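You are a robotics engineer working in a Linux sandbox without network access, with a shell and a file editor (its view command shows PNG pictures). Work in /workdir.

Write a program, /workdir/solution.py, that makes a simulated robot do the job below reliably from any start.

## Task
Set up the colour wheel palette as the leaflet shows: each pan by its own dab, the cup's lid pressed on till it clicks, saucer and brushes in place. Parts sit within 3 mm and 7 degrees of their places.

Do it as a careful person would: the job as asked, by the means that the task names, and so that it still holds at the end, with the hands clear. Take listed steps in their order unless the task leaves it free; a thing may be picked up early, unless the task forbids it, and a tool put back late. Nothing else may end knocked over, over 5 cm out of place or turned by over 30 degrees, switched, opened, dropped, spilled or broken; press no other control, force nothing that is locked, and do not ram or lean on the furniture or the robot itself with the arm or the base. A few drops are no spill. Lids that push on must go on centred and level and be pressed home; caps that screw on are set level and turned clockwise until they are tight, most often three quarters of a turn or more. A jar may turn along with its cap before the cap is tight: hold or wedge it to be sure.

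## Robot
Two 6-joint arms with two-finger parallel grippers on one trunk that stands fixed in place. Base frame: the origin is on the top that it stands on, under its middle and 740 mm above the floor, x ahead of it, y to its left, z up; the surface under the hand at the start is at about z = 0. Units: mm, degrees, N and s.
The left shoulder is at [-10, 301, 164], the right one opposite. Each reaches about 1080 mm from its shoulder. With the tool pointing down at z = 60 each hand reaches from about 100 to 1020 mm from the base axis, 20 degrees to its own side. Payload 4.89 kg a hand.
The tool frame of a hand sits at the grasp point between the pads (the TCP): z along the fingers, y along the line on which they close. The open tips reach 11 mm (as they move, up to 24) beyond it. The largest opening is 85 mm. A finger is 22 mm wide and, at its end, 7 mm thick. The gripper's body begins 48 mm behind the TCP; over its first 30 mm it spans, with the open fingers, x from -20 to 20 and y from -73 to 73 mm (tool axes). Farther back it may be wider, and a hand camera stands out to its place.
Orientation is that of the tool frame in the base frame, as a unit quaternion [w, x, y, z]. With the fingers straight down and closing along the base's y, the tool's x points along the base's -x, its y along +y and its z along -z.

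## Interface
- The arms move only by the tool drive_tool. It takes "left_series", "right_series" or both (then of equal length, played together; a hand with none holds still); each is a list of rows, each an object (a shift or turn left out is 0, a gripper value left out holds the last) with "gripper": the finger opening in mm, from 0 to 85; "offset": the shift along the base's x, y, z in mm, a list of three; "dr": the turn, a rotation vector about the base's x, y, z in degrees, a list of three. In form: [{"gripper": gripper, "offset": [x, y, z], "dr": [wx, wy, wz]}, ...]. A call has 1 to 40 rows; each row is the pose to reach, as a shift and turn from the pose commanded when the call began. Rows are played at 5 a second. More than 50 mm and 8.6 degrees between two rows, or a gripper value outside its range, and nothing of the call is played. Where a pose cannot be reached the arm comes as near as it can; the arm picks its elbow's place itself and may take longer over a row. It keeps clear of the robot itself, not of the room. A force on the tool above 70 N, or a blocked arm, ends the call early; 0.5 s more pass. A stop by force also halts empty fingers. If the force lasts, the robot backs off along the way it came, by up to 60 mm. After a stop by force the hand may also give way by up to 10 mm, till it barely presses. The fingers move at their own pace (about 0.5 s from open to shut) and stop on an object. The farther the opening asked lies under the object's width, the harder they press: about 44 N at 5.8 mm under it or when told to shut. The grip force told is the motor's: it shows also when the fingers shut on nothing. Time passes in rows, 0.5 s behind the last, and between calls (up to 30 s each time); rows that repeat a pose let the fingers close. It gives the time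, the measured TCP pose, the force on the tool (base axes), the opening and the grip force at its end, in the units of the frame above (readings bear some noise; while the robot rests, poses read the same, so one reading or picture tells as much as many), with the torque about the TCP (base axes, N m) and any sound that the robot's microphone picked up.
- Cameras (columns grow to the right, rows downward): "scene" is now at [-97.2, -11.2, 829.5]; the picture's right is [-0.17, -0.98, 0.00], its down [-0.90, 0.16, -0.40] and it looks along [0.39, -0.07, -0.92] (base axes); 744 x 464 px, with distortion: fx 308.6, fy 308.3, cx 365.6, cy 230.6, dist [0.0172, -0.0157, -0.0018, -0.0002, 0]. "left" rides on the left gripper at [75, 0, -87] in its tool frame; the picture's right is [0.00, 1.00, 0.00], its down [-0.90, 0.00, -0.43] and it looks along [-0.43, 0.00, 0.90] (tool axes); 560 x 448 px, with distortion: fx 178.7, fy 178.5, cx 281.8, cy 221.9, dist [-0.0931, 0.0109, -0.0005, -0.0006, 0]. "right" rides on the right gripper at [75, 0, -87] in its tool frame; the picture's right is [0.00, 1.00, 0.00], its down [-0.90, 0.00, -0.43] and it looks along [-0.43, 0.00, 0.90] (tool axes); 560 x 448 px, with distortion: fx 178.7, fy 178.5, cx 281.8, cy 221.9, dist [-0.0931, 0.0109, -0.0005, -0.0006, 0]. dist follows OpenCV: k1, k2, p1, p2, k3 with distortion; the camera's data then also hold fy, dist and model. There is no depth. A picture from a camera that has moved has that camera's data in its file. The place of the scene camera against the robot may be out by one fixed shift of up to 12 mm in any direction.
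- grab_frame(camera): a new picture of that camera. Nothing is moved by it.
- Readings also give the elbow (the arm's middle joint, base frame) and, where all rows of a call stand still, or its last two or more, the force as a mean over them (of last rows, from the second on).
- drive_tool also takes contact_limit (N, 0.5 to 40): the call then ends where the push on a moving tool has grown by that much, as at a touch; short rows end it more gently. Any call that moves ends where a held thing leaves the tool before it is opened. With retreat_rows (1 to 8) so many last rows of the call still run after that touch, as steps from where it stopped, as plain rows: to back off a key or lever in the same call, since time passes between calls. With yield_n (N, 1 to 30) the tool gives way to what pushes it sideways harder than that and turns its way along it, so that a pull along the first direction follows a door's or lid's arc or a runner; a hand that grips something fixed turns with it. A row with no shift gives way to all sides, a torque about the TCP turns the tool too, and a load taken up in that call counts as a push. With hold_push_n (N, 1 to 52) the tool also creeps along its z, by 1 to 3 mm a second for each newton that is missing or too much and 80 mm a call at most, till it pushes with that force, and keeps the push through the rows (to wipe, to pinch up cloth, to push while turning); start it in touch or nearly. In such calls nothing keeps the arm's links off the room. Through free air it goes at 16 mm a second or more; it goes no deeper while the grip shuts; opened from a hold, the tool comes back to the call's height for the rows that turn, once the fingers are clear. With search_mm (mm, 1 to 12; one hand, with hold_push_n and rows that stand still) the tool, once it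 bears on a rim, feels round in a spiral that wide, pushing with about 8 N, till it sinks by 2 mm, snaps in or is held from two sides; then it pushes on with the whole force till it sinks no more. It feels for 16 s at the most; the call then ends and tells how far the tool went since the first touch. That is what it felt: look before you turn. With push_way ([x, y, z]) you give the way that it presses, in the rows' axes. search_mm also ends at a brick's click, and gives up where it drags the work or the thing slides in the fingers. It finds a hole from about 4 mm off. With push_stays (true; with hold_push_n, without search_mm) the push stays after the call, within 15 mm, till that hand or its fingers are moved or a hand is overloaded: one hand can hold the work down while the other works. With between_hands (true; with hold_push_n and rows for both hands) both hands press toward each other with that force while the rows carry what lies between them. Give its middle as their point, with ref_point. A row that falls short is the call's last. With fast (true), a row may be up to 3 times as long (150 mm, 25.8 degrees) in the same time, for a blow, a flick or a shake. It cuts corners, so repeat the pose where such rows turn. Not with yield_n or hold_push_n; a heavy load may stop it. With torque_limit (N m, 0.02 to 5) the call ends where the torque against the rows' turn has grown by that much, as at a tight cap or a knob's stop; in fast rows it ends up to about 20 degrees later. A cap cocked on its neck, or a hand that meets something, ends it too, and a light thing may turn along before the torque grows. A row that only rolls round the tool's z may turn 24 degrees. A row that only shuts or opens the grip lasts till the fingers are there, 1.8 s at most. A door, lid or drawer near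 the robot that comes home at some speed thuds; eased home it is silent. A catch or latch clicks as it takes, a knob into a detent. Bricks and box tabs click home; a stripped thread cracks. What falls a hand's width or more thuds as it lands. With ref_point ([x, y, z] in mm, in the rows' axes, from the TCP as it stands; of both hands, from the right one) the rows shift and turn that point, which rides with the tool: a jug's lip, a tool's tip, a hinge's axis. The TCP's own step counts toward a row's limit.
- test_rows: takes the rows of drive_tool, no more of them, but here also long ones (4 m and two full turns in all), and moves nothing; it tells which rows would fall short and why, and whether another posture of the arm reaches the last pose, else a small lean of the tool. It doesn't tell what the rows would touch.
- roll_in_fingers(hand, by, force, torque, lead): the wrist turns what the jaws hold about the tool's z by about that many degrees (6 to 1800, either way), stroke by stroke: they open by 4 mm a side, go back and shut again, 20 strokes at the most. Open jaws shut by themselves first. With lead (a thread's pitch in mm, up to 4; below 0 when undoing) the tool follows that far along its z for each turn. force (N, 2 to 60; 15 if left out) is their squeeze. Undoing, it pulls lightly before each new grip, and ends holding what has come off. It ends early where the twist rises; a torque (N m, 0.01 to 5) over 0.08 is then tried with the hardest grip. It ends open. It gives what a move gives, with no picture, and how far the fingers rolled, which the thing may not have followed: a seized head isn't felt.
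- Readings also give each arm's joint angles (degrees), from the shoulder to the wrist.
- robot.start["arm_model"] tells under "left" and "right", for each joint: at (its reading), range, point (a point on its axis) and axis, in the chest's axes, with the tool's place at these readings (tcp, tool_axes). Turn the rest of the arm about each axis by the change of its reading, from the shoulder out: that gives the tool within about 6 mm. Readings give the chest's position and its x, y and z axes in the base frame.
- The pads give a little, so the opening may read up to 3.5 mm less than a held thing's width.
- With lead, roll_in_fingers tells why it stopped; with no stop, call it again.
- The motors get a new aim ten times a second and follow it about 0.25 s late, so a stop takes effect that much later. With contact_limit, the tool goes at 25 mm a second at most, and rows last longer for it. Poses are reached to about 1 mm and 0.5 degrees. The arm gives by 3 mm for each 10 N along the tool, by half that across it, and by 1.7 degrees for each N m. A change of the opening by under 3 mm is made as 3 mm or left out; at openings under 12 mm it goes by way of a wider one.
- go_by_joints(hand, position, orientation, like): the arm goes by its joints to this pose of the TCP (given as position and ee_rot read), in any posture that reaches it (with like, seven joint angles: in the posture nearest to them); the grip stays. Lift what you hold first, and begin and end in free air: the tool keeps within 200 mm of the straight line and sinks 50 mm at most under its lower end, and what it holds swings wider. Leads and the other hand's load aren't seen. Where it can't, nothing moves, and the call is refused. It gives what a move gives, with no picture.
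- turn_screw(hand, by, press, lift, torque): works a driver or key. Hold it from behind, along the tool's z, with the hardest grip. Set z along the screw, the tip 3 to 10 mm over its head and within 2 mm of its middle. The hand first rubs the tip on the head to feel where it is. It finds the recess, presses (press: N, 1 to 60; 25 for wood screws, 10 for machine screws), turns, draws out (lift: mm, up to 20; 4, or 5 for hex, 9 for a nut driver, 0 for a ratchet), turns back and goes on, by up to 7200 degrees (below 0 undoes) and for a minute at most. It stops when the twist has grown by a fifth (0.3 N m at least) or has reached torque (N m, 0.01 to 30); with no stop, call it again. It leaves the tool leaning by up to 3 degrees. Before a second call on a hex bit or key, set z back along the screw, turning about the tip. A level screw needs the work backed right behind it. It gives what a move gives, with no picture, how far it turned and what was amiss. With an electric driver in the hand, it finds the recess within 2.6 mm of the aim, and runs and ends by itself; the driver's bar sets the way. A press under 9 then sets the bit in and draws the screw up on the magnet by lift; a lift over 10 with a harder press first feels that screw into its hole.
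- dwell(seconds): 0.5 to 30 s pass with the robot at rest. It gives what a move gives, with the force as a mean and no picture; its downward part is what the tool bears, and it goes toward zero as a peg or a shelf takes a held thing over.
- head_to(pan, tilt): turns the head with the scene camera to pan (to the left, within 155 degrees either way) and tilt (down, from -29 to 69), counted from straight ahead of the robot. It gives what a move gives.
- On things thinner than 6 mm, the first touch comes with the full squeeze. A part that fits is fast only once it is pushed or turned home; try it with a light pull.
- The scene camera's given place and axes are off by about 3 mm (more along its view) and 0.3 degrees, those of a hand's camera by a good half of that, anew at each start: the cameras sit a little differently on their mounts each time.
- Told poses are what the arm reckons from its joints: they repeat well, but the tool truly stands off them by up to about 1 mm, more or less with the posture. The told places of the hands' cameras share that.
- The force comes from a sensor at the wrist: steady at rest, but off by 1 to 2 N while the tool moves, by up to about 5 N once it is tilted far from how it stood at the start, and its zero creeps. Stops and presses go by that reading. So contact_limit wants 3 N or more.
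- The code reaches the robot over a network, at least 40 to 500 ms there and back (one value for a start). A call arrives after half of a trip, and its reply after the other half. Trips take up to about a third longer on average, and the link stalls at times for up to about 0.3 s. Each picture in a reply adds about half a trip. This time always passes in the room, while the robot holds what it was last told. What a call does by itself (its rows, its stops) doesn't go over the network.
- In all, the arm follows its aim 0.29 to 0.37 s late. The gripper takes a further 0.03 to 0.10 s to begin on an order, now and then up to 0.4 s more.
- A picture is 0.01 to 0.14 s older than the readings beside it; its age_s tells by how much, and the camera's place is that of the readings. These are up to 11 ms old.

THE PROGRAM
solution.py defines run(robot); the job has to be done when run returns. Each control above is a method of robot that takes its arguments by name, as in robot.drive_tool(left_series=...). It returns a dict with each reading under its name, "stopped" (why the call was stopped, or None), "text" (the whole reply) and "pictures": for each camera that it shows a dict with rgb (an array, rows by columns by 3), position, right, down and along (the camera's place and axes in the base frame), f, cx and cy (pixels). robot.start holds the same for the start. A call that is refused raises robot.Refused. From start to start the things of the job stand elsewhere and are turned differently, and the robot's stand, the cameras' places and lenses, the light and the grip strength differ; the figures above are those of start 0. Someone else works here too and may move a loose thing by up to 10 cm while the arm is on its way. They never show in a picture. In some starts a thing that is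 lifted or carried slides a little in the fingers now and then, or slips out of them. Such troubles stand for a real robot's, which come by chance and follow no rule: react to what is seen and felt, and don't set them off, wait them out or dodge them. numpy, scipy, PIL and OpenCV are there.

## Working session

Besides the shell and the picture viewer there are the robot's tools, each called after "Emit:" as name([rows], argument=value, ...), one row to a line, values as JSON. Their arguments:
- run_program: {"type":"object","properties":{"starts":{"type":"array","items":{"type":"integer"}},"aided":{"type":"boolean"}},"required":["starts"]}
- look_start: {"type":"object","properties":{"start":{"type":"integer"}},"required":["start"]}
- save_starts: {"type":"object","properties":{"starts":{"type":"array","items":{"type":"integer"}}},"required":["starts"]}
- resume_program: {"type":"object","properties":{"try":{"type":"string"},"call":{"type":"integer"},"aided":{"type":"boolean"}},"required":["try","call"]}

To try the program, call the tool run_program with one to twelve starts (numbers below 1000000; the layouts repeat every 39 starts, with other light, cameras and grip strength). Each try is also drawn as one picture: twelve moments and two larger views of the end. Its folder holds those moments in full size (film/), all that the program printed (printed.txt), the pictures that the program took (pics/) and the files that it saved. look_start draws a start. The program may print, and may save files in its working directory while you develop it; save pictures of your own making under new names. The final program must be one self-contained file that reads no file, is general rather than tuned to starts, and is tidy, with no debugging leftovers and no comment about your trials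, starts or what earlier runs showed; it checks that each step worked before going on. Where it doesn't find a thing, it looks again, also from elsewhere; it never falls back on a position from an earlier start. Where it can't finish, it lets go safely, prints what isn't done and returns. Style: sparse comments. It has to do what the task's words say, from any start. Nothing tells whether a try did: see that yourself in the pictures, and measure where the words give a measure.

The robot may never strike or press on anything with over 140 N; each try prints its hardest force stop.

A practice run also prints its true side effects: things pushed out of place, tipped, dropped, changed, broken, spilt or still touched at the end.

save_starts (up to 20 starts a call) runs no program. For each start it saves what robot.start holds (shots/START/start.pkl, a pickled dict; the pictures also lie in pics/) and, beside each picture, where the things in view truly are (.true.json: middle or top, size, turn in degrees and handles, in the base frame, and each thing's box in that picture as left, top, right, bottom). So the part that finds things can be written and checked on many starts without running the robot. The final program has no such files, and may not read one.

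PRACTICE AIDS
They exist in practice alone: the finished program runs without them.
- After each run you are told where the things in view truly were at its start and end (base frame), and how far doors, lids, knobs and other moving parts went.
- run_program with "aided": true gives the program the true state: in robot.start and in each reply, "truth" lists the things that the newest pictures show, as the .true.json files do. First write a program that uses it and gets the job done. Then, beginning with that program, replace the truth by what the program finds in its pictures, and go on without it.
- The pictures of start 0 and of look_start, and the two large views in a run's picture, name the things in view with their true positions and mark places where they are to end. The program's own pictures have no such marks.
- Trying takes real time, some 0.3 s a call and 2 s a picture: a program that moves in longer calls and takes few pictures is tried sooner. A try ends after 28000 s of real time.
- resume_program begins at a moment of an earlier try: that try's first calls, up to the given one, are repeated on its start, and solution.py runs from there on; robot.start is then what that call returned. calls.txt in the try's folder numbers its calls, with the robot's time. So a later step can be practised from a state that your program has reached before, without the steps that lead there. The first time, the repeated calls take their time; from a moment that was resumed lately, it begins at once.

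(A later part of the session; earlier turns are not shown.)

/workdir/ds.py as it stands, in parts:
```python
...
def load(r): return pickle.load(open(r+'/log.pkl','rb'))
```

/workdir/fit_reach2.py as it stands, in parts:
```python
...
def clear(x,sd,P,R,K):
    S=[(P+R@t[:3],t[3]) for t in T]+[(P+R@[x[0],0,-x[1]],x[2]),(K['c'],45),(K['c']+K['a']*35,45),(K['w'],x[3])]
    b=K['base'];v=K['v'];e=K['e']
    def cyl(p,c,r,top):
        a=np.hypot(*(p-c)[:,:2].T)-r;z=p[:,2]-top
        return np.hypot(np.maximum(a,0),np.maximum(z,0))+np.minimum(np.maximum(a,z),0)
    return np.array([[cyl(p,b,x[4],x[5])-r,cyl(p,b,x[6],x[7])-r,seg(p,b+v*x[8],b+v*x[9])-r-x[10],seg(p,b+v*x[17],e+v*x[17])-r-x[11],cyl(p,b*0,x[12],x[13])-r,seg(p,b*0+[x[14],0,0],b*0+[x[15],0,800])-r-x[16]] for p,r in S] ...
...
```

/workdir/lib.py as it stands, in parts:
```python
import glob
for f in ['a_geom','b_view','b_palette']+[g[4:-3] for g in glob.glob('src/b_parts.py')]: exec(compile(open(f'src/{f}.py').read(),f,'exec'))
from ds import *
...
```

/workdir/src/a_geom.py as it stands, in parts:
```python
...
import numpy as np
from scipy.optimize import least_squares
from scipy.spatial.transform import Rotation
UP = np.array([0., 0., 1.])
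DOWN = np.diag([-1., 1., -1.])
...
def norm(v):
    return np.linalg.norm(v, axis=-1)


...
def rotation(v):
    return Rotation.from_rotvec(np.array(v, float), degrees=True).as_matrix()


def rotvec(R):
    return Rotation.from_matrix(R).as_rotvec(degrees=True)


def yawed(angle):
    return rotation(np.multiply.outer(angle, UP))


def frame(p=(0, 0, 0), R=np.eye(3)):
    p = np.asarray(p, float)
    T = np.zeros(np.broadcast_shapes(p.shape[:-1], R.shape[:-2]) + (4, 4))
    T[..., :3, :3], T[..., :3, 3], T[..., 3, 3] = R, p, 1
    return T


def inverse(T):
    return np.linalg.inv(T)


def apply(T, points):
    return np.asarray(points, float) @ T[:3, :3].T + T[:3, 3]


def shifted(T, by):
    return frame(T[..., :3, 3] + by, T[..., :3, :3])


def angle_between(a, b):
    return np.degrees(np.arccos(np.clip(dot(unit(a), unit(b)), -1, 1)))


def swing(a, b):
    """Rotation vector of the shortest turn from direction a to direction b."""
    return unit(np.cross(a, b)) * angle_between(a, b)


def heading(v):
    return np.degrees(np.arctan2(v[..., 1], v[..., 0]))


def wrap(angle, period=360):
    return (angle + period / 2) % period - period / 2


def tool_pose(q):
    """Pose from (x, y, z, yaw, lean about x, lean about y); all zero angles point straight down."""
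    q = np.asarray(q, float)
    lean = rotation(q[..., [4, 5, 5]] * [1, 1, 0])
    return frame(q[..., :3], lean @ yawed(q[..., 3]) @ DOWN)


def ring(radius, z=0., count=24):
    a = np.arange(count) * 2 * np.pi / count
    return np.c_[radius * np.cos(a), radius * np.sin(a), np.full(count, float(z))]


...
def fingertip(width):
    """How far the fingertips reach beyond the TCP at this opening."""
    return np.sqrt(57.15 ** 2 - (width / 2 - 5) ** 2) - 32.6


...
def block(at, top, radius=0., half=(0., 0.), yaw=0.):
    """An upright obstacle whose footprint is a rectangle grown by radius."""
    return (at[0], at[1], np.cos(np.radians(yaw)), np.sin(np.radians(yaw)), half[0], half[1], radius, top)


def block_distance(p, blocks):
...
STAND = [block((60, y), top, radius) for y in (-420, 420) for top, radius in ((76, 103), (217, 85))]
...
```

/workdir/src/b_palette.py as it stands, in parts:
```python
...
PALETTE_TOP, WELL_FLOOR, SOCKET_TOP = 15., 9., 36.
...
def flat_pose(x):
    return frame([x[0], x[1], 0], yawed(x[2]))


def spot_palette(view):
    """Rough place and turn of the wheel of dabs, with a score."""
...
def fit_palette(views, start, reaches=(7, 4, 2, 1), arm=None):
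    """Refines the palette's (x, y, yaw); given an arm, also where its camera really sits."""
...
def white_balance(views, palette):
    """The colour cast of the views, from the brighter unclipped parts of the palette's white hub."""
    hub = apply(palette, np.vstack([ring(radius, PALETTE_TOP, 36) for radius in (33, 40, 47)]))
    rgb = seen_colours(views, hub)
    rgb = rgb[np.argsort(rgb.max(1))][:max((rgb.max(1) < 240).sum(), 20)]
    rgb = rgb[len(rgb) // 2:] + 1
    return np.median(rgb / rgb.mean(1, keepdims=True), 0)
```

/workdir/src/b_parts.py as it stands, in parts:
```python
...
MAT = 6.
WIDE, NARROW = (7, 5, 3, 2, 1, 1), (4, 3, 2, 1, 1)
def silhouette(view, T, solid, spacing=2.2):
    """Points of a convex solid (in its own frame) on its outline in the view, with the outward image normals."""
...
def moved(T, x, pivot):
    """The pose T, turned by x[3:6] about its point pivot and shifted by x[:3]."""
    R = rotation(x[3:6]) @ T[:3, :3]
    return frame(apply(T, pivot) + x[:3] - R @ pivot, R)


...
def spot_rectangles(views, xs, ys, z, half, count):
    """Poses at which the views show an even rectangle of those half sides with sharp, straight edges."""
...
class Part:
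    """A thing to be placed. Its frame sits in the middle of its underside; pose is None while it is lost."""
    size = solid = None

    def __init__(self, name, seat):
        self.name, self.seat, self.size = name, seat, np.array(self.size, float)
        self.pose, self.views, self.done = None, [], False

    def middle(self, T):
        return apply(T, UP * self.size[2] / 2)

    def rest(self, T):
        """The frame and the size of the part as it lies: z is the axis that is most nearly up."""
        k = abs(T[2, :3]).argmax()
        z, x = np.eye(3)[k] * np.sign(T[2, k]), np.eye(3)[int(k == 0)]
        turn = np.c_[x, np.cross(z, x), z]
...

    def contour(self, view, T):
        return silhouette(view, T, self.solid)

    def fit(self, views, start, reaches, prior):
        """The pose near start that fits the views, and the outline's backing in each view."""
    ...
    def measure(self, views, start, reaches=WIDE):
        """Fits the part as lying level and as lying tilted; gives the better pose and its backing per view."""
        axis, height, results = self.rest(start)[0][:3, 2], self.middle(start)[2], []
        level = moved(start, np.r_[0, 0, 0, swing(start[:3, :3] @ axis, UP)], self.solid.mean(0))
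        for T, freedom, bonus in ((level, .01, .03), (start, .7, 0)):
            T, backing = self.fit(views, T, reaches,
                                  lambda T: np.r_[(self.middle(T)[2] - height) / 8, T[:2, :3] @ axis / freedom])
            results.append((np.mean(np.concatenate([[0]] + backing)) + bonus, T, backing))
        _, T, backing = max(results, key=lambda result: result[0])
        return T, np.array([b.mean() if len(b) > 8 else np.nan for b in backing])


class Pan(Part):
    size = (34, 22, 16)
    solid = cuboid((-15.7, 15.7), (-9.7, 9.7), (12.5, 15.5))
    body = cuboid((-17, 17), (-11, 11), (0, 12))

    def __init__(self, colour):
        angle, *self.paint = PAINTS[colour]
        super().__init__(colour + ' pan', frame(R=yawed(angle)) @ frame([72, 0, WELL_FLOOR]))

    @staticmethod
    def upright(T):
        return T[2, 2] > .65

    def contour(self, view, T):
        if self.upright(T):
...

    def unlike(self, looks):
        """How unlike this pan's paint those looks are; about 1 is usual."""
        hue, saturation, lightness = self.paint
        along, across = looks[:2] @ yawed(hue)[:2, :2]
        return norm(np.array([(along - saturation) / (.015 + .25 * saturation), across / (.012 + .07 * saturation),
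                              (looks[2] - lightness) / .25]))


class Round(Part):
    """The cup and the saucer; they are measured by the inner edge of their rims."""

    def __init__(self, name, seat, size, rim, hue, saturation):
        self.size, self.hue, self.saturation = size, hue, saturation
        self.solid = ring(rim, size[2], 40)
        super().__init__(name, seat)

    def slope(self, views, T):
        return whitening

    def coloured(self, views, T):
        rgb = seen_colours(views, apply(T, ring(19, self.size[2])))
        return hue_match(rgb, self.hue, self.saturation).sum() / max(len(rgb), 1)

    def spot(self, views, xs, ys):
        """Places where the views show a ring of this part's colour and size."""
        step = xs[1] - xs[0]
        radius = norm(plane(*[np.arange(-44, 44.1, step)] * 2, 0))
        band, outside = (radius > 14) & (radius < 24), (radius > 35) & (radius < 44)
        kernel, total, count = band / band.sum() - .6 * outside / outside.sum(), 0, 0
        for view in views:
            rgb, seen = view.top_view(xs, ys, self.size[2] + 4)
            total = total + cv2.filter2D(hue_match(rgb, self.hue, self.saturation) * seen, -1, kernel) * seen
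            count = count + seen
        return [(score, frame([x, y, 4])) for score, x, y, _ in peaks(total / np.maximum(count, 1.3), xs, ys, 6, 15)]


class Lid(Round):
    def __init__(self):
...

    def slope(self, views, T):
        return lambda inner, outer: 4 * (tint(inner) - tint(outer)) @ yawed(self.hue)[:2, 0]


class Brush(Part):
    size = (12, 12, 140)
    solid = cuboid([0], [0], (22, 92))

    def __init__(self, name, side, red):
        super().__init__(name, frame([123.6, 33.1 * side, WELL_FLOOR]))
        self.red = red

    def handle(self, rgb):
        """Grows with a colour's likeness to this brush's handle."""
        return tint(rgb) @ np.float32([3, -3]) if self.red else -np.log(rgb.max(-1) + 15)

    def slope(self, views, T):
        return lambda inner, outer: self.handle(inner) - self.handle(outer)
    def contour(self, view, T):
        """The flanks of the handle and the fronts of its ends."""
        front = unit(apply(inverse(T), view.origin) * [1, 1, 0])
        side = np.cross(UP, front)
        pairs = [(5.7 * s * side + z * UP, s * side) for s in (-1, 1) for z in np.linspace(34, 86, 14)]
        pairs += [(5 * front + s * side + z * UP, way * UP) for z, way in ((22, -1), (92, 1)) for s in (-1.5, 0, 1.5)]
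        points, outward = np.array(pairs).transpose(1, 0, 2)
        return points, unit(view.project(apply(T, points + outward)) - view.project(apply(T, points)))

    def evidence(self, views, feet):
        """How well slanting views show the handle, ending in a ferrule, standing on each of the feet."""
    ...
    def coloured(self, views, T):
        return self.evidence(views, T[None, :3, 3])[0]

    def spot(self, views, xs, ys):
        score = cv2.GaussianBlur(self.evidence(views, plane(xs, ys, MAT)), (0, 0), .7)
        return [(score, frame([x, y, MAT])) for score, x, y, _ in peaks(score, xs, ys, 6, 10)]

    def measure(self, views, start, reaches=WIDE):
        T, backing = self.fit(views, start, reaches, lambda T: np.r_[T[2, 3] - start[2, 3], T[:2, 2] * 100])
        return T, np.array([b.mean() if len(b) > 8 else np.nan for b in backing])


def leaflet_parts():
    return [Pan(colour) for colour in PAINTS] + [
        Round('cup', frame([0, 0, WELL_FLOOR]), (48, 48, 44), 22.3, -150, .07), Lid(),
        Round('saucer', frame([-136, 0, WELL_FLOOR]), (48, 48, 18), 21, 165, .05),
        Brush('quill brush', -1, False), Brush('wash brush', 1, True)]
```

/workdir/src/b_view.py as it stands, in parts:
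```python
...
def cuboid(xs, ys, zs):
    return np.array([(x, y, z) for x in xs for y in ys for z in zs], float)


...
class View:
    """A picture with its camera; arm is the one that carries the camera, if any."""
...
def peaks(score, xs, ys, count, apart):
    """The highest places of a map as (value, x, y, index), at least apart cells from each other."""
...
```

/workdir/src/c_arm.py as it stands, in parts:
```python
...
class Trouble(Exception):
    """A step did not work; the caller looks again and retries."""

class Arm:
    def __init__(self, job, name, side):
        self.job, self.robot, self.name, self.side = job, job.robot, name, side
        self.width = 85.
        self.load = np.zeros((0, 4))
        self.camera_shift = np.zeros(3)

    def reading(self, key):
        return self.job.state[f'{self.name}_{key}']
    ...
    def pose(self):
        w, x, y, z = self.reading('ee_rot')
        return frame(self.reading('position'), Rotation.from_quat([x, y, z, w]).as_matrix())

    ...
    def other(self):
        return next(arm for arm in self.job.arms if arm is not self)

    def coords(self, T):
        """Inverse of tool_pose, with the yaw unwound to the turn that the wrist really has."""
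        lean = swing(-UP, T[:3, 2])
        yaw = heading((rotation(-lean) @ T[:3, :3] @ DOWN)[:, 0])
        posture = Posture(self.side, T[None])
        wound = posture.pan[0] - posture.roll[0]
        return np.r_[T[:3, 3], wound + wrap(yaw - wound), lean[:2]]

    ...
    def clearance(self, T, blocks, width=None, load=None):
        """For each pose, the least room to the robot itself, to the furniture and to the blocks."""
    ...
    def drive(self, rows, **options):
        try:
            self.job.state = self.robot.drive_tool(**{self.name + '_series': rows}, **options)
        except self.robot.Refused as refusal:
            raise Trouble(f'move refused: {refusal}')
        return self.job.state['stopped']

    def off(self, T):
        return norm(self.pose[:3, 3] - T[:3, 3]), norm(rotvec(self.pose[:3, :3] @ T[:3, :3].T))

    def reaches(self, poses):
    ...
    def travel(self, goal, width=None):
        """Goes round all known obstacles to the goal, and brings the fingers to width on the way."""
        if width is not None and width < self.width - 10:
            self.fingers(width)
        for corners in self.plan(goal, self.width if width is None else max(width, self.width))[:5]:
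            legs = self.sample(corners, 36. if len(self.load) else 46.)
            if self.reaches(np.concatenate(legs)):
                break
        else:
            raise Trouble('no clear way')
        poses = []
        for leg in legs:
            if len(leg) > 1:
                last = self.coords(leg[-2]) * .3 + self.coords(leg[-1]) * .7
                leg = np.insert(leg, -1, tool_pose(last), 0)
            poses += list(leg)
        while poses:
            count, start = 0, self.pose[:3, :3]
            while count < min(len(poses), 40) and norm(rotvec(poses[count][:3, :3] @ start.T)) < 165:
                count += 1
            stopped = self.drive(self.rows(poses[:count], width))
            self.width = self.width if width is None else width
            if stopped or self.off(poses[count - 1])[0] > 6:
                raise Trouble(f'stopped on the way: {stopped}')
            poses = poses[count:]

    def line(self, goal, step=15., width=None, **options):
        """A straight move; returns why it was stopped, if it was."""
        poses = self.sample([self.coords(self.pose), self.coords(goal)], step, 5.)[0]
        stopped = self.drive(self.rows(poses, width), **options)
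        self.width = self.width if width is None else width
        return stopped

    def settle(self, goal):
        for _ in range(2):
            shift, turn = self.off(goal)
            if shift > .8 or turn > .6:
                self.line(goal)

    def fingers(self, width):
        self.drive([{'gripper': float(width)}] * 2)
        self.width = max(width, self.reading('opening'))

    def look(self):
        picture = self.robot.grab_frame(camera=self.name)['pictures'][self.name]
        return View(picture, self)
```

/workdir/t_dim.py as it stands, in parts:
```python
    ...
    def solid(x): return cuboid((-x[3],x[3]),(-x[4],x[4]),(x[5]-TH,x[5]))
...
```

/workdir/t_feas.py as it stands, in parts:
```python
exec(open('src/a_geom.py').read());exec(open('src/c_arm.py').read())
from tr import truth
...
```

```bash
cd /workdir; python3 - <<'E'
s=open('src/b_parts.py').read()
s=s.replace('''    size = solid = None

    def __init__(self, name, seat):
        self.name, self.seat, self.size = name, seat, np.array(self.size, float)
        self.pose, self.views, self.done = None, [], False
''','''    size = solid = balls = lows = None
    turns, seat_turns = range(0, 360, 20), range(0, 360, 20)
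    radius, squeeze, depth, level_bonus = 0, 4.5, PALETTE_TOP - WELL_FLOOR, .03

    def __init__(self, name, seat):
        self.name, self.seat, self.size = name, seat, np.array(self.size, float)
        self.pose, self.views, self.lost, self.done = None, [], True, False
''')
s=s.replace('''    def contour(self, view, T):
        return silhouette(view, T, self.solid)

    def fit(''','''    def levelled(self, T):
        return moved(T, np.r_[0, 0, 0, swing((T @ self.rest(T)[0])[:3, 2], UP)], self.solid.mean(0))

    def lowest(self, T):
        return (apply(T, self.balls[:, :3])[:, 2] - self.balls[:, 3]).min()

    def blocks(self):
        middle, yaw = self.middle(self.pose), heading((self.pose @ self.rest(self.pose)[0])[:3, 0])
        points, size = apply(self.pose, self.balls[:, :3]), self.balls[0, 3]
        reach = (points - middle) @ yawed(yaw)[:, :2]
        if self.radius:
            return [block(middle, points[:, 2].max() + size, norm(reach).max() + size)]
        return [block(middle, points[:, 2].max() + size, size, abs(reach).max(0), yaw)]

    def grips(self, level):
        """Ways to hold the part as it lies: costs, tool poses in its frame, widths, and whether they are exact.

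        Level 0 holds it nearly straight, 1 leans the hand, and 2 also grips it askew or off its middle.
        """
        rest, size = self.rest(self.pose)
        leans = range(-35, 66, 5) if level else (-16, -8, 0, 8, 16)
        odd = (-1, 0, 1) if level == 2 else [0]
        turns = self.turns[::3] if level == 2 and self.radius else self.turns
        lean, turn, low, shift, skew, roll = (a.ravel() for a in np.meshgrid(leans, turns, self.lows, odd, odd, odd))
        width, length = np.where(turn % 180 == 0, size[[1, 0], None], size[:2, None])
        sin = np.sin(np.radians(lean))
        R = rotation(np.outer(lean, [0, 1, 0])) @ DOWN
        tip = np.c_[shift * (0 if self.radius else .29 * length) - 11 * sin, 0 * sin,
                    low - 2 * abs(lean) / 65 + 11 * abs(sin) + 3.6 * abs(roll) - 10]
        wrist = frame(10 * UP, yawed(turn + 16 * skew) @ rotation(np.outer(roll, [12, 0, 0])))
        tools = rest @ wrist @ frame(tip - fingertip(width - 2)[:, None] * R[:, :, 2], R)
        slant = angle_between(tools[:, :3, 2], -UP)
        cost = slant / 8 + (low - self.lows[0]) / 2 + 2.5 * abs(shift) + 2 * abs(skew) + 3 * abs(roll)
        return cost, tools, width, width + 12 + 8 * abs(skew), (skew == 0) & (roll == 0) & (slant < 47)

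    def contour(self, view, T):
        return silhouette(view, T, self.solid)

    def fit(''')
s=s.replace('''        level = moved(start, np.r_[0, 0, 0, swing(start[:3, :3] @ axis, UP)], self.solid.mean(0))
        for T, freedom, bonus in ((level, .01, .03), (start, .7, 0)):''','''        for T, freedom, bonus in ((self.levelled(start), .01, self.level_bonus), (start, .7, 0)):''')
s=s.replace('''    body = cuboid((-17, 17), (-11, 11), (0, 12))
''','''    body = cuboid((-17, 17), (-11, 11), (0, 12))
    balls = np.c_[cuboid((-14, 0, 14), (-8, 8), (3, 13)), np.full(12, 3.5)]
    turns, seat_turns, lows = range(0, 360, 90), (0, 180), (6, 8, 9.5)
''')
s=s.replace('''    def __init__(self, name, seat, size, rim, hue, saturation):
        self.size, self.hue, self.saturation = size, hue, saturation
        self.solid = ring(rim, size[2], 40)
        super().__init__(name, seat)
''','''    def __init__(self, name, seat, radius, height, rim, low, hue, saturation):
        self.size, self.radius, self.lows = (2 * radius, 2 * radius, height), radius, (low, low + 3)
        self.hue, self.saturation, self.solid = hue, saturation, ring(rim, height, 40)
        self.balls = np.c_[np.vstack([ring(radius - 4, z, 8) for z in (4, height - 4)]), np.full(16, 4.5)]
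        super().__init__(name, seat)
''')
s=s.replace('''class Lid(Round):
    def __init__(self):
        super().__init__('lid', frame([0, 0, WELL_FLOOR + 36]), (53, 53, 12), 26.4, 54, .15)
        self.solid = np.vstack([ring(26.2, 0, 40), self.solid])
''','''class Lid(Round):
    level_bonus = .06

    def __init__(self):
        super().__init__('lid', frame([0, 0, WELL_FLOOR + 36]), 26.5, 12, 26.8, 2.5, 54, .15)
        self.solid = np.vstack([ring(26.8, z, 40) for z in (1.5, 11)])
''')
s=s.replace('''    solid = cuboid([0], [0], (22, 92))
''','''    solid = cuboid([0], [0], (22, 92))
    balls = np.c_[cuboid([0], [0], np.linspace(7, 133, 10)), np.full(10, 7.5)]
    radius, lows, squeeze, depth = 6, [73.5], 8, SOCKET_TOP - WELL_FLOOR
''')
s=s.replace("5.7 * s * side","5.4 * s * side")
s=s.replace('''    def handle(self, rgb):''','''    def blocks(self):
        return super().blocks() + [block(self.pose[:3, 3], 29, 12)]

    def handle(self, rgb):''')
s=s.replace('''        return T, np.array([b.mean() if len(b) > 8 else np.nan for b in backing])


def leaflet''','''        slants = [angle_between(view.origin - apply(T, 100 * UP), UP) for view in views]
        return T, np.array([b.mean() if len(b) > 8 and slant > 14 else np.nan for b, slant in zip(backing, slants)])


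def leaflet''')
s=s.replace("(48, 48, 44), 22.3, -150, .07)","24, 44, 22.3, 22, -150, .07)").replace("(48, 48, 18), 21, 165, .05)","24, 18, 21, 7.5, 165, .05)")
s=s.replace('''    def spot(self, views, xs, ys):
        """Places where the views show a ring''','''    def spot(self, views, xs, ys):
        """Rated places where the views show a ring''')
s=s.replace("return [(score, frame([x, y, MAT])) for score, x, y, _ in peaks(score, xs, ys, 6, 10)]","return [(score, frame([x, y, MAT])) for score, x, y, _ in peaks(score - .5, xs, ys, 6, 10)]")
s=s.replace("return self.evidence(views, T[None, :3, 3])[0]","return self.evidence(views, T[None, :3, 3])[0] - .3")
s=s.replace('''class Round(Part):''','''class Round(Part):''').replace('''    def unlike(self, looks):''','''    def coloured(self, views, T):
        return 1.3 - self.unlike(self.looks(views, T) * [1, 1, 0] + UP * self.paint[2]) / 5

    def unlike(self, looks):''')
open('src/b_parts.py','w').write(s)

s=open('src/c_arm.py').read()
s=s.replace("""        self.camera_shift = np.zeros(3)
""","""        self.camera_shift, self.white = np.zeros(3), np.ones(3)
        self.held = self.grip = None
""")
import re
s=re.sub(r".*# DEBUG\n","",s)
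s=s.replace("""    def fingers(self, width):
        self.drive([{'gripper': float(width)}] * 2)
        self.width = max(width, self.reading('opening'))
""","""    def fingers(self, width):
        self.drive([{'gripper': float(min(width, 85))}] * 2)
        self.width = max(width, self.reading('opening'))

    def take(self, part, grip):
        \"\"\"Notes that the part is held, with the tool at the pose grip in its frame.\"\"\"
        self.held, self.grip = part, grip
        self.load = np.c_[apply(inverse(grip), part.balls[:, :3]), part.balls[:, 3]]

    def let_go(self, width):
        part = self.held
        part.pose, part.views = self.pose @ inverse(self.grip), []
        self.held, self.load = None, np.zeros((0, 4))
        self.fingers(width)
""")
open('src/c_arm.py','w').write(s)
s=open('src/a_geom.py').read()
s=s.replace("from scipy.optimize import least_squares","from scipy.optimize import linear_sum_assignment")
open('src/a_geom.py','w').write(s)
E
cat > src/d_job.py <<'E'


# ---------------------------------------------------------------- the job

def back(T, distance):
    return T @ frame(-distance * UP)


class Job:
    def __init__(self, robot):
        self.robot, self.state = robot, robot.start
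        self.arms = [Arm(self, 'left', 1), Arm(self, 'right', -1)]
        self.parts = leaflet_parts()
        self.palette, self.middle_y, self.surveys = None, 0., 0

    # ------------------------------------------------------------ the room

    def furniture_distance(self, p):
        """Distance to the leaflet behind the palette, the back wall, the side panel and the table."""
        x, y, z = p[..., 0], p[..., 1] - self.middle_y, p[..., 2]
        leaflet = np.max([(440 + .55 * z - x) * .87, z - 270, abs(y) - 235], 0)
        return np.min([leaflet, 700 - x, np.max([545 - y, z - 240, 190 - x], 0), z], 0)

    def deck(self):
        return [block(apply(self.palette, (x, 0, 0)), PALETTE_TOP, radius)
                for x, radius in ((0, 110), (-136, 31), (95, 45))]

    def blocks(self, skip=None, deck=True):
        found = [block(apply(self.palette, (123.6, y, 0)), SOCKET_TOP, 13) for y in (-33.1, 33.1)]
        if not self.surveys:
            found += [block((300, self.middle_y + y), 150, 0, (170, 150)) for y in (-330, 330)]
        for part in self.parts:
            if part is not skip and part.pose is not None and all(part is not arm.held for arm in self.arms):
                found += part.blocks()
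        return found + self.deck() * deck

    def floor(self, p):
        """The highest that the surface under a point can be."""
        return PALETTE_TOP if block_distance(p, self.deck()) < 0 else MAT

    def seat(self, part):
        return self.palette @ part.seat

    def park(self, arm):
        goal = tool_pose([370, self.middle_y + arm.side * 400, 220, 90 * arm.side, 0, 0])
        if arm.off(goal)[0] > 5:
            arm.travel(goal, None if arm.held else 85.)

    # ------------------------------------------------------------ finding things

    def place_palette(self, views, start, reaches=(7, 4, 2, 1)):
        x, backing = fit_palette(views, start, reaches)
        if len(backing) > 50 and backing.mean() > .42:
            self.palette = flat_pose(x)
            return True
        return False

    def palette_coords(self):
        return np.r_[self.palette[:2, 3], heading(self.palette[:3, 0])]

    def find_palette(self):
        pictures = self.robot.start['pictures']
        views = [View(pictures['scene'])] + [View(pictures[arm.name], arm) for arm in self.arms]
        for pan, tilt in ((0, 66), (20, 60), (-20, 60), (None, None)):
            score, x = max((spot_palette(view) for view in views), key=lambda found: found[0])
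            if score > .5:
                self.palette, self.middle_y = flat_pose(x), x[1]
                return
            if pan is not None:
                self.state = self.robot.head_to(pan=pan, tilt=tilt)
                views = [View(self.robot.grab_frame(camera='scene')['pictures']['scene'])]
        raise Trouble('the palette is not in sight')

    def track_palette(self, arm, view):
        """Updates the palette's pose from the view; returns False if that took a look from elsewhere."""
        if self.place_palette([view], self.palette_coords()):
            return True
        for variant in range(3):
            score, x = spot_palette(view)
            if score > .5 and self.place_palette([view], x):
                return variant == 0
            arm.travel(shifted(self.lookout(arm, variant), 60 * UP))
            view = arm.look()
        raise Trouble('the palette is not in sight')

    def lookout(self, arm, variant=0):
        x, y, yaw = ((375, 250, 0), (400, 330, -25), (350, 160, 30), (430, 280, 10))[variant % 4]
        return tool_pose([x, self.middle_y + arm.side * y, 220, yaw * arm.side, 0, 0])

    def circle_palette(self, arm):
        """Views of the palette from three sides, as far as the arm gets there."""
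        views = []
        height = 205 if any(part.done and isinstance(part, Brush) for part in self.parts) else 125
        for yaw in arm.side * np.array([60, -30, -120]):
            try:
                arm.travel(tool_pose([*(self.palette[:3, 3] + yawed(yaw)[:, 0] * 60)[:2], height, yaw, 0, 0]), 85.)
                views.append(arm.look())
            except Trouble:
                continue
        return views

    def calibrate(self, arm):
        """Learns from the palette where the hand's camera really sits and what its colour cast is."""
        views = self.circle_palette(arm)
        if len(views) > 1:
            x, backing = fit_palette(views, self.palette_coords(), (7, 4, 2, 1, 1), arm)
            if backing.mean() > .42 and norm(x[4:]) < 7:
                arm.camera_shift, self.palette = x[4:], flat_pose(x)
            arm.white = white_balance(views, self.palette)

    def overlook(self, arm, variant):
        """Two views of the arm's side of the table; leaves the arm parked."""
        self.park(arm.other)
        arm.travel(self.lookout(arm, variant), 85.)
        views = [arm.look()]
        self.track_palette(arm, views[0])
        if not self.surveys:
            self.middle_y = self.palette[1, 3]
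            self.calibrate(arm)
        self.park(arm)
        return views + [arm.look()]

    def survey(self, arms, variant=0):
        """Looks over those arms' sides for the lost parts and for the loose ones believed to be there."""
        sides = [(arm.side, self.overlook(arm, variant)) for arm in arms]
        self.surveys += 1
        wanted = [part for part in self.parts if not part.done and (part.lost or self.arms_for(part)[0] in arms)]
        for part in wanted:
            part.lost = True
        for part in wanted:
            if not isinstance(part, Pan):
                self.find_by_colour(part, sides)
        self.find_pans([part for part in wanted if isinstance(part, Pan)], sides)
        for part in wanted:
            if part.lost and isinstance(part, Pan):
                self.find_toppled(part, sides)

    def area(self, side, step):
        return np.arange(70, 560, step), self.middle_y + side * 260 + np.arange(-290, 290, step)

    def vacant(self, p):
        """Whether a lost part could be at that point."""
        known = [b for part in self.parts if not part.lost for b in part.blocks()]
        p = p * [1, 1, 0]
        return block_distance(p, STAND + known) > 6 and self.furniture_distance(p + 10 * UP) > 5

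    def find_by_colour(self, part, sides):
        found = [(score, T, views) for side, views in sides for score, T in part.spot(views, *self.area(side, 2.))]
        for score, T, views in sorted(found, key=lambda f: -f[0]):
            if score > .55 and self.vacant(T[:3, 3]):
                T, backing = part.measure(views, T)
                if np.nanmax(np.r_[backing, 0]) > .35:
                    part.pose, part.views, part.lost = T, list(views), False
                    return

    def rectangles(self, sides, z, half, count):
        for side, views in sides:
            found = spot_rectangles(views, *self.area(side, 1.25), z, half, 70)
            found = [(score, T) for score, T in found if self.vacant(T[:3, 3])]
            for on_deck, limit in ((False, count), (True, count // 2)):
                chosen = [f for f in found if (self.floor(f[1][:3, 3] * [1, 1, 0]) > MAT) == on_deck]
                yield from ((score, T, views) for score, T in chosen[:limit])

    def find_pans(self, pans, sides):
        if not pans:
            return
        found, costs = [], []
        for score, T, views in self.rectangles(sides, 21., (16, 10), 12):
            T, backing = pans[0].measure(views, shifted(T, -17 * UP))
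            middle, looks = pans[0].middle(T), pans[0].looks(views, T)
            height = middle[2] - self.floor(middle * [1, 1, 0])
            doubt = 5 * max(1.4 - score - np.nan_to_num(backing).max(), 0) + max(abs(height - 5) - 5, 0) / 2
            if pans[0].upright(T) and all(norm(middle - pans[0].middle(other)) > 14 for other, _ in found):
                found.append((T, views))
                costs.append([pan.unlike(looks) + doubt for pan in pans])
        costs = np.vstack(costs + [np.full((len(pans), len(pans)), 4.)])
        for k, n in zip(*linear_sum_assignment(costs)):
            if k < len(found):
                pans[n].pose, pans[n].views, pans[n].lost = found[k][0], list(found[k][1]), False

    def find_toppled(self, pan, sides):
        """Looks for a pan on its side: a white wall with the edge of the paint along it."""
        best = 4.
        for score, wall, views in self.rectangles(sides, 24., (17, 6.3), 5):
            for turn in (0, 180):
                start = wall @ frame(R=yawed(turn) @ rotation([90, 0, 0])) @ frame([0, -11, -6])
                T, backing = pan.measure(views, start)
                cost = 6.5 - 5 * pan.coloured(views, T) + 5 * max(1.3 - score - np.nan_to_num(backing).max(), 0)
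                if cost < best and not pan.upright(T):
                    best, pan.pose, pan.views, pan.lost = cost, T, list(views), False

    def arms_for(self, part):
        """Both arms, the one on the part's side first."""
        left = part.pose is None or part.pose[1, 3] > self.middle_y
        return self.arms if left else self.arms[::-1]

    def search(self, part):
        for variant in range(4):
            self.survey(self.arms_for(part)[:1] if variant == 0 else self.arms, variant)
            if not part.lost:
                return
        raise Trouble('not found')

    def observe(self, arm, part):
        """Measures the part again with a new picture; it must be seen where it was believed to be."""
        view = arm.look()
        T, backing = part.measure(part.views[-4:] + [view], part.pose)
        if not (backing[-1] > .33 and part.coloured([view], T) > .5):
            part.lost = True
            raise Trouble('it is not where it was')
        part.pose, part.views = T, part.views + [view]

    # ------------------------------------------------------------ choosing a grip

    def seat_poses(self, arm, part, grip, width):
        """The tool poses that put the held part in its place, as (room, pose)."""
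        poses = self.seat(part) @ frame(R=yawed(np.array(part.seat_turns, float))) @ grip
        blocks = [b for other in self.parts if other.done and not (isinstance(part, Lid) and other.name == 'cup')
                  for b in other.blocks()] + self.blocks(deck=False)[:2]
        blocks += [b for other in self.parts if not other.done and other is not part and other.pose is not None
                   for b in other.blocks()]
        room = np.min([arm.clearance(T, blocks, width + 5, np.zeros((0, 4)))
                       for T in (poses, shifted(poses, (part.depth + 25) * UP))], 0)
        return list(zip(room, poses))

    def options(self, arm, part, level, direct):
        """The best few (grip, width, opening) for that arm; direct ones can also set the part in its place."""
        cost, grips, widths, openings, exact = part.grips(level)
        tools, blocks = part.pose @ grips, self.blocks(part, deck=False)
        above = part.size[2] - part.lows[0] + 14
        room = np.zeros(len(tools))
        for opening in np.unique(openings):
            which = openings == opening
            room[which] = np.min([arm.clearance(back(tools[which], d), blocks, opening) for d in (0, above)], 0)
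            tips = cuboid((-11, 11), (-opening / 2 - 3, opening / 2 + 3), [fingertip(widths[which][0] - 2)])
            lowest = (tools[which, 2, :3] @ tips.T).min(1) + tools[which, 2, 3]
            room[np.flatnonzero(which)[lowest < self.floor(part.pose[:3, 3] * [1, 1, 0]) + .5]] = -1
        turn = norm(rotvec(tools[:, :3, :3] @ arm.pose[:3, :3].T))
        cost = cost + np.maximum(7 - room, 0) / 1.5 + turn / 70
        found = []
        for k in [k for k in np.argsort(cost) if room[k] > 1.5 and (exact[k] or not direct)][:150]:
            seat_room = max(r for r, _ in self.seat_poses(arm, part, grips[k], widths[k])) if direct else 7
            if seat_room > 1.5:
                found.append((cost[k] + max(7 - seat_room, 0) / 1.5, k))
                if len(found) == 8:
                    break
        return [(grips[k], widths[k], openings[k]) for _, k in sorted(found)[:3]]

    def reach_for(self, part, distance):
        """Brings a hand to that distance before a grip on the part; returns the arm and the grip."""
        near, far = self.arms_for(part)
        for arm, level, direct in ((near, 0, True), (near, 1, True), (near, 1, False), (near, 2, False),
                                   (far, 0, True), (far, 1, True), (far, 2, False)):
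            for grip, width, opening in self.options(arm, part, level, direct):
                goal = part.pose @ grip
                self.park(arm.other)
                try:
                    arm.travel(back(goal, distance), opening)
                except NoWay:
                    continue
                if arm.reaches(np.array([back(goal, d) for d in np.linspace(distance, 0, 4)])):
                    return arm, grip, width, direct
        raise Trouble('no grip can be reached')

    # ------------------------------------------------------------ handling

    def pick(self, part):
        """Takes the part up; returns the arm, and whether the grip will do to set the part in its place."""
        above = part.size[2] - part.lows[0] + 14
        for distance in (above + 46, above, above, above):
            arm, grip, width, direct = self.reach_for(part, distance)
            self.observe(arm, part)
            shift, turn = arm.off(back(part.pose @ grip, above))
            if shift < 4 and turn < 6:
                break
        goal = part.pose @ grip
        arm.settle(back(goal, above - 4))
        arm.line(goal, 6, contact_limit=6)
        if arm.off(goal)[0] > 4:
            raise Trouble('the fingers met something')
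        arm.fingers(width - part.squeeze)
        if not width - part.squeeze + .7 < arm.reading('opening') < width + 3:
            arm.fingers(width + 12)
            part.lost = True
            raise Trouble('the grip missed')
        grip = inverse(part.pose) @ arm.pose
        arm.take(part, grip)
        if arm.line(shifted(arm.pose, (part.depth + 22) * UP), 12):
            raise Trouble('stopped while lifting')
        return arm, direct

    def still_held(self, arm):
        return arm.reading('opening') > arm.asked + .7

    def carry_over(self, arm, part):
        """Brings the part over its place and returns the turn about its axis with which it is to go in."""
        seats = self.seat_poses(arm, part, arm.grip, arm.width)
        costs = [max(7 - room, 0) / 1.5 + abs(arm.coords(T)[3] - arm.coords(arm.pose)[3]) / 90 for room, T in seats]
        for k in [k for k in np.argsort(costs) if seats[k][0] > 1][:5]:
            try:
                arm.travel(shifted(seats[k][1], (part.depth + 22) * UP))
            except NoWay:
                continue
            if arm.reaches(np.array([shifted(seats[k][1], d * UP) for d in (20, 10, 0)])):
                return frame(R=yawed(part.seat_turns[k]))
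        raise NoWay('its place cannot be reached with this grip')

    def measure_in_hand(self, arm, view):
        """Corrects the grip by where the picture shows the held part."""
        part, tool = arm.held, arm.pose
        start = tool @ inverse(arm.grip)

        def prior(T):
            shift = (part.middle(T) - part.middle(start)) @ tool[:3, :3]
            return np.r_[shift / [4, .5, .7], rotvec(T[:3, :3] @ start[:3, :3].T) @ tool[:3, :3] / [.5, 2, .5]]

        T, backing = part.fit([view], start, NARROW, prior)
        if len(backing[0]) > 8 and backing[0].mean() > .45:
            arm.take(part, inverse(T) @ tool)

    def insert(self, arm, part):
        turn = self.carry_over(arm, part)
        for spiral in (4, 6, 9):
            view = arm.look()
            if not self.track_palette(arm, view):
                turn = self.carry_over(arm, part)
                continue
            if not isinstance(part, Brush):
                self.measure_in_hand(arm, view)
            goal = self.seat(part) @ turn @ arm.grip
            arm.settle(shifted(goal, (part.depth + 6) * UP))
            arm.line(shifted(goal, -2 * UP), 1.5, contact_limit=4)
            if self.press_home(arm, part, goal, spiral):
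                return
            arm.line(shifted(goal, (part.depth + 22) * UP))
            if not self.still_held(arm):
                raise Trouble('it left the fingers')
        raise Trouble('it does not go in')

    def press_home(self, arm, part, goal, spiral):
        def short():
            return arm.pose[2, 3] - goal[2, 3]

        if isinstance(part, Lid):
            arm.drive([{'offset': [0, 0, 0]}] * 2, hold_push_n=34, search_mm=spiral, push_way=[0, 0, -1])
            return 'click' in self.state['text']
        if short() > .4 * part.depth:
            arm.drive([{'offset': [0, 0, 0]}] * 2, hold_push_n=8, search_mm=spiral, push_way=[0, 0, -1])
        return short() < .5 * part.depth

    def withdraw(self, arm, part):
        """Opens the fingers and backs away from the part."""
        width = arm.width
        arm.let_go(width + 7)
        arm.line(back(arm.pose, part.size[2] - part.lows[0] + 18), 12, contact_limit=15)

    def set_aside(self, arm):
        """Puts the held part down on free table, as nearly upright as the hand can."""
        part, blocks = arm.held, self.blocks()
        yaw, lean = (a.ravel() for a in np.meshgrid(range(-180, 180, 30), range(-70, 71, 5)))
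        lying = frame(R=yawed(yaw) @ rotation(np.outer(lean, [0, 1, 0])) @ DOWN) @ inverse(arm.grip)
        tilt = angle_between(lying[:, :3, 2], UP)
        cost = np.where(tilt < 28, tilt / 6, 10 + np.array([part.tilt(T) for T in lying]) / 3) + abs(lean) / 20
        lying[:, :3, 3] = [-part.middle(T) * [1, 1, 0] - part.lowest(T) * UP + T[:3, 3] for T in lying]
        spots = [np.array([x, self.middle_y + arm.side * y, 0]) for x in (500, 540) for y in (340, 400, 290)]
        for spot in sorted(spots, key=lambda p: -min(block_distance(p, blocks), 70))[:3]:
            tools = shifted(lying, spot) @ arm.grip
            room = arm.clearance(shifted(tools, 3 * UP), blocks, arm.width + 7, np.zeros((0, 4)))
            total = cost + np.maximum(10 - room, 0) / 4 + norm(rotvec(tools[:, :3, :3] @ arm.pose[:3, :3].T)) / 90
            for k in [k for k in np.argsort(total) if room[k] > 3.5][:4]:
                try:
                    arm.travel(shifted(tools[k], 22 * UP))
                except NoWay:
                    continue
                arm.line(shifted(tools[k], -4 * UP), 1.5, contact_limit=4)
                self.withdraw(arm, part)
                part.pose = part.levelled(part.pose)
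                part.pose = shifted(part.pose, (spot[2] - part.lowest(part.pose)) * UP)
                return
        raise Trouble('there is nowhere to put it down')

    def seated(self, part, views):
        """Whether the views show the part in its place; otherwise notes where it is."""
        seat = self.seat(part)
        T, backing = part.measure(views, seat)
        if not (np.nanmax(np.r_[backing, 0]) > .33 and part.coloured(views, T) > .5):
            part.lost = True
            return False
        turn = 0 if part.radius else wrap(heading(T[:3, 0]) - heading(seat[:3, 0]), 180)
        if norm(part.middle(T) - part.middle(seat)) < 3.5 and part.tilt(T) < 9 and abs(turn) < 7:
            part.pose = seat
            return True
        part.pose, part.views = T, list(views)
        return False

    def place(self, part):
        """One try at bringing the part to its place, or a step nearer to it."""
        if part.lost:
            self.search(part)
        arm, direct = self.pick(part)
        if not direct:
            return self.set_aside(arm)
        self.insert(arm, part)
        self.withdraw(arm, part)
        views = [arm.look()]
        self.track_palette(arm, views[0])
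        part.done = self.seated(part, views)

    def recover(self):
        """After a failed step: puts down what is held and gets the fingers clear."""
        for arm in self.arms:
            try:
                if arm.held and self.still_held(arm):
                    self.set_aside(arm)
                elif arm.held:
                    arm.held.lost = True
                    arm.let_go(arm.width)
                if arm.pose[2, 3] < 110:
                    arm.line(back(arm.pose, 40), contact_limit=15)
            except Trouble as trouble:
                print(f'{arm.name} hand: {trouble}')

    def work(self):
        self.find_palette()
        self.survey(self.arms)
        for part in self.parts:
            for _ in range(6):
                if part.done:
                    break
                try:
                    self.place(part)
                except Trouble as trouble:
                    print(f'{part.name}: {trouble}')
                    self.recover()
        for arm in self.arms:
            self.park(arm)


def run(robot):
    job = Job(robot)
    try:
        job.work()
    except Trouble as trouble:
        print(f'Stopped: {trouble}')
    undone = [part.name for part in job.parts if not part.done]
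    print('Not done: ' + ', '.join(undone) if undone else 'Everything is in its place.')
E
python3 - <<'E'
s=open('/workdir/src/c_arm.py').read()
s=s.replace('''class Arm:''','''class NoWay(Trouble):
    """No way to a pose was found, and nothing has moved."""


class Arm:''')
s=s.replace("raise Trouble('no clear way')","raise NoWay('no clear way')")
s=s.replace("""        self.width = 85.
""","""        self.width = self.asked = 85.
""")
s=s.replace("""        self.width = max(width, self.reading('opening'))
""","""        self.asked, self.width = width, max(width, self.reading('opening'))
""")
open('/workdir/src/c_arm.py','w').write(s)
E
cat > src/x_dev.py <<'E'


import pickle, time, traceback
_run = run
def run(robot):
    LOG=[];f=open('log.txt','w');TR={};J=[]
    np.set_printoptions(precision=1,suppress=True,linewidth=200)
    TN={'cup':'water cup','lid':'splash lid','saucer':'glazed saucer'}
    def tn(p): return TN.get(p.name,p.name.replace(' pan',' paint pan'))
    def upd(r):
        t=r.get('truth') if isinstance(r,dict) else None
        if isinstance(t,dict): t=t['things']
        for u in t or []: TR[u['name']]=u
    upd(robot.start)
    def w(*a): print(f"{J[0].state['time_s']:6.1f}" if J else '',*a,file=f,flush=True)
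    def err(p,T=None):
        T=p.pose if T is None else T;u=TR.get(tn(p))
        if T is None: return 'none'
        s=f"{p.middle(T)} t{p.tilt(T):.0f}"
        if u: s+=f" err {p.middle(T)-u['centre']} y{0 if p.radius else wrap(heading(T[:3,0])-u['yaw'],180):.0f} truetilt {u['tilt']}"
        return s
    class R:
        Refused=robot.Refused;start=robot.start;n=0
        def __getattr__(s,k):
            def call(**kw):
                R.n+=1;r=getattr(robot,k)(**kw);upd(r)
                if k=='drive_tool':
                    o={a:b for a,b in kw.items() if 'series' not in a};h='left' if 'left_series' in kw else 'right'
                    snd=[l for l in r['text'].split('\n') if 'sound' in l or 'heard' in l or 'click' in l or 'thud' in l or 'went since' in l]
                    if o or r['stopped'] or snd: w(f'   #{R.n}',o,'z',r[h+'_position'][2],'F',r[h+'_contact_force'],'o',r[h+'_opening'],str(r['stopped'])[:150],snd)
                if k=='test_rows' and 'fall short' in r['text']: w('   TEST',r['text'][:160].replace('\n',' '))
                return r
            return call
    init=Job.__init__
    def i2(s,r): init(s,r);J.append(s)
    Job.__init__=i2
    look=Arm.look
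    def l2(s):
        v=look(s);LOG.append(dict(view=dict(v.__dict__,arm=None,rgb=v.rgb.round().clip(0,255).astype(np.uint8)),hand=s.name,tag=TAG[-1],truth=dict(TR),n=R.n,shift=s.camera_shift,white=s.white,palette=J[0].palette,grip=s.grip if s.held else None,poses={p.name:p.pose for p in J[0].parts}));return v
    Arm.look=l2;TAG=['']
    def hook(cls,name,after):
        fn=getattr(cls,name)
        def g(s,*a,**k):
            TAG.append(name+' '+' '.join(x.name for x in a if isinstance(x,Part)))
            try: r=fn(s,*a,**k)
            except Trouble as e: w('!!',TAG[-1],e);raise
            finally: TAG.pop()
            if after: after(s,r,*a)
            return r
        setattr(cls,name,g)
    last=[None]
    for c in (Part,Brush):
        def mk(fn):
            def m(s,*a):
                r=fn(s,*a);last[0]=r;return r
            return m
        c.measure=mk(c.measure)
    hook(Job,'survey',lambda s,r,*a:w('survey',s.palette_coords(),[x.camera_shift for x in s.arms],'lost',[p.name for p in s.parts if p.lost],*[f'\n      {p.name} {err(p)}' for p in s.parts if not p.done and not p.lost and tn(p) in TR and norm(p.middle(p.pose)-TR[tn(p)]['centre'])>5]))
    hook(Job,'observe',lambda s,r,arm,p:w('  obs',err(p),'b',(last[0][1]*100).round(),'c',round(p.coloured(p.views[-1:],p.pose),2)))
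    hook(Job,'reach_for',lambda s,r,p,d:w(f'reach #{R.n}',p.name,r[0].name,r[0].coords(p.pose@r[1]),'slant',round(angle_between(r[1][:3,2],-UP)),r[2],r[3]))
    hook(Job,'pick',lambda s,r,p:w('  picked',r[0].reading('opening'),r[0].reading('finger_force'),inverse(r[0].grip)[:3,3]))
    hook(Job,'measure_in_hand',lambda s,r,arm,v:w('  in hand',inverse(arm.grip)[:3,3],err(arm.held,arm.pose@inverse(arm.grip)),'pal',s.palette_coords()))
    hook(Job,'press_home',lambda s,r,arm,p,goal,sp:w('  home',r,arm.pose[:3,3]-goal[:3,3]))
    hook(Job,'seated',lambda s,r,p,v:w('  SEATED' if r else '  !!NOT SEATED',p.name,p.middle(last[0][0])-p.middle(s.seat(p)),err(p,last[0][0]),(last[0][1]*100).round(),round(p.coloured(v,last[0][0]),2)))
    for n in ('set_aside','insert','calibrate','overlook','place','search','track_palette'): hook(Job,n,(lambda s,r,*a:w('  aside done')) if n=='set_aside' else None)
    try: _run(R())
    except Exception: w(traceback.format_exc());print(traceback.format_exc()[-600:])
    w('END',R.n,time.process_time())
    pickle.dump(LOG,open('log.pkl','wb'))
E
cat > build.sh <<'E'
#!/bin/sh
cd /workdir/src; cat a_geom.py b_view.py b_palette.py b_parts.py c_arm.py d_job.py > ../solution.py
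[ "$1" = dev ] && cat x_dev.py >> ../solution.py
python3 -m py_compile ../solution.py
E
chmod +x build.sh; ./build.sh dev; cat > t_spot.py <<'E'
exec(open('solution.py').read())
import pickle,json,glob
class FA:
    camera_shift=np.zeros(3);white=np.ones(3)
    def __init__(s,st,n): s.st=st;s.name=n;w,x,y,z=st[n+'_ee_rot'];s.pose=frame(st[n+'_position'],Rotation.from_quat([x,y,z,w]).as_matrix())
    def reading(s,k): return s.st[s.name+'_'+k]
o=[]
for k in range(39):
    st=pickle.load(open(f'shots/{k}/start.pkl','rb'));P=st['pictures']
    V=[View(P['scene'])]+[View(P[n],FA(st,n)) for n in ('left','right')]
    R=[spot_palette(v) for v in V];T={}
    for f in glob.glob(f'shots/{k}/pics/*.true.json'):
        t=json.load(open(f));t=t['things'] if isinstance(t,dict) else t
        for u in t: T[u['name']]=u
    p=T['colour wheel palette'];c=(np.array(p['centre'])+yawed(p['yaw'])@[12,0,0])[:2]
    s,x=max(R,key=lambda r:r[0]);o.append(f"{k}:{R[0][0]:.2f},{R[1][0]:.2f} d{norm(x[:2]-c):.0f} a{wrap(x[2]-p['yaw']):.0f}")
print(' | '.join(o))
E
python3 t_spot.py
```

```text
0:0.98,0.81 d1 a1 | 1:0.98,0.97 d4 a-2 | 2:0.98,0.98 d5 a0 | 3:0.98,0.98 d2 a-1 | 4:0.98,0.98 d3 a0 | 5:0.98,0.93 d4 a-1 | 6:0.98,0.98 d2 a-2 | 7:0.98,0.96 d2 a2 | 8:0.99,0.95 d5 a2 | 9:0.97,0.84 d2 a-1 | 10:0.98,0.55 d7 a1 | 11:0.99,0.98 d12 a1 | 12:0.98,0.96 d8 a1 | 13:0.98,0.34 d6 a-1 | 14:0.99,0.97 d5 a-2 | 15:0.98,0.98 d5 a-2 | 16:0.99,0.63 d9 a-1 | 17:0.97,0.53 d9 a-1 | 18:0.98,0.77 d8 a1 | 19:0.98,0.80 d8 a0 | 20:0.99,0.60 d6 a0 | 21:0.95,0.48 d4 a-1 | 22:0.99,0.99 d8 a0 | 23:0.98,0.44 d5 a-2 | 24:0.98,0.77 d4 a1 | 25:0.97,0.49 d8 a2 | 26:0.98,0.64 d14 a0 | 27:0.98,0.97 d1 a2 | 28:0.97,0.65 d5 a-1 | 29:0.97,0.96 d14 a-1 | 30:0.98,0.53 d8 a2 | 31:0.98,0.54 d14 a2 | 32:0.99,0.98 d11 a-2 | 33:0.99,0.98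 d6 a1 | 34:0.98,0.98 d2 a2 | 35:0.98,0.48 d8 a2 | 36:0.97,0.88 d9 a2 | 37:0.98,0.56 d6 a-2 | 38:0.98,0.64 d15 a1
```

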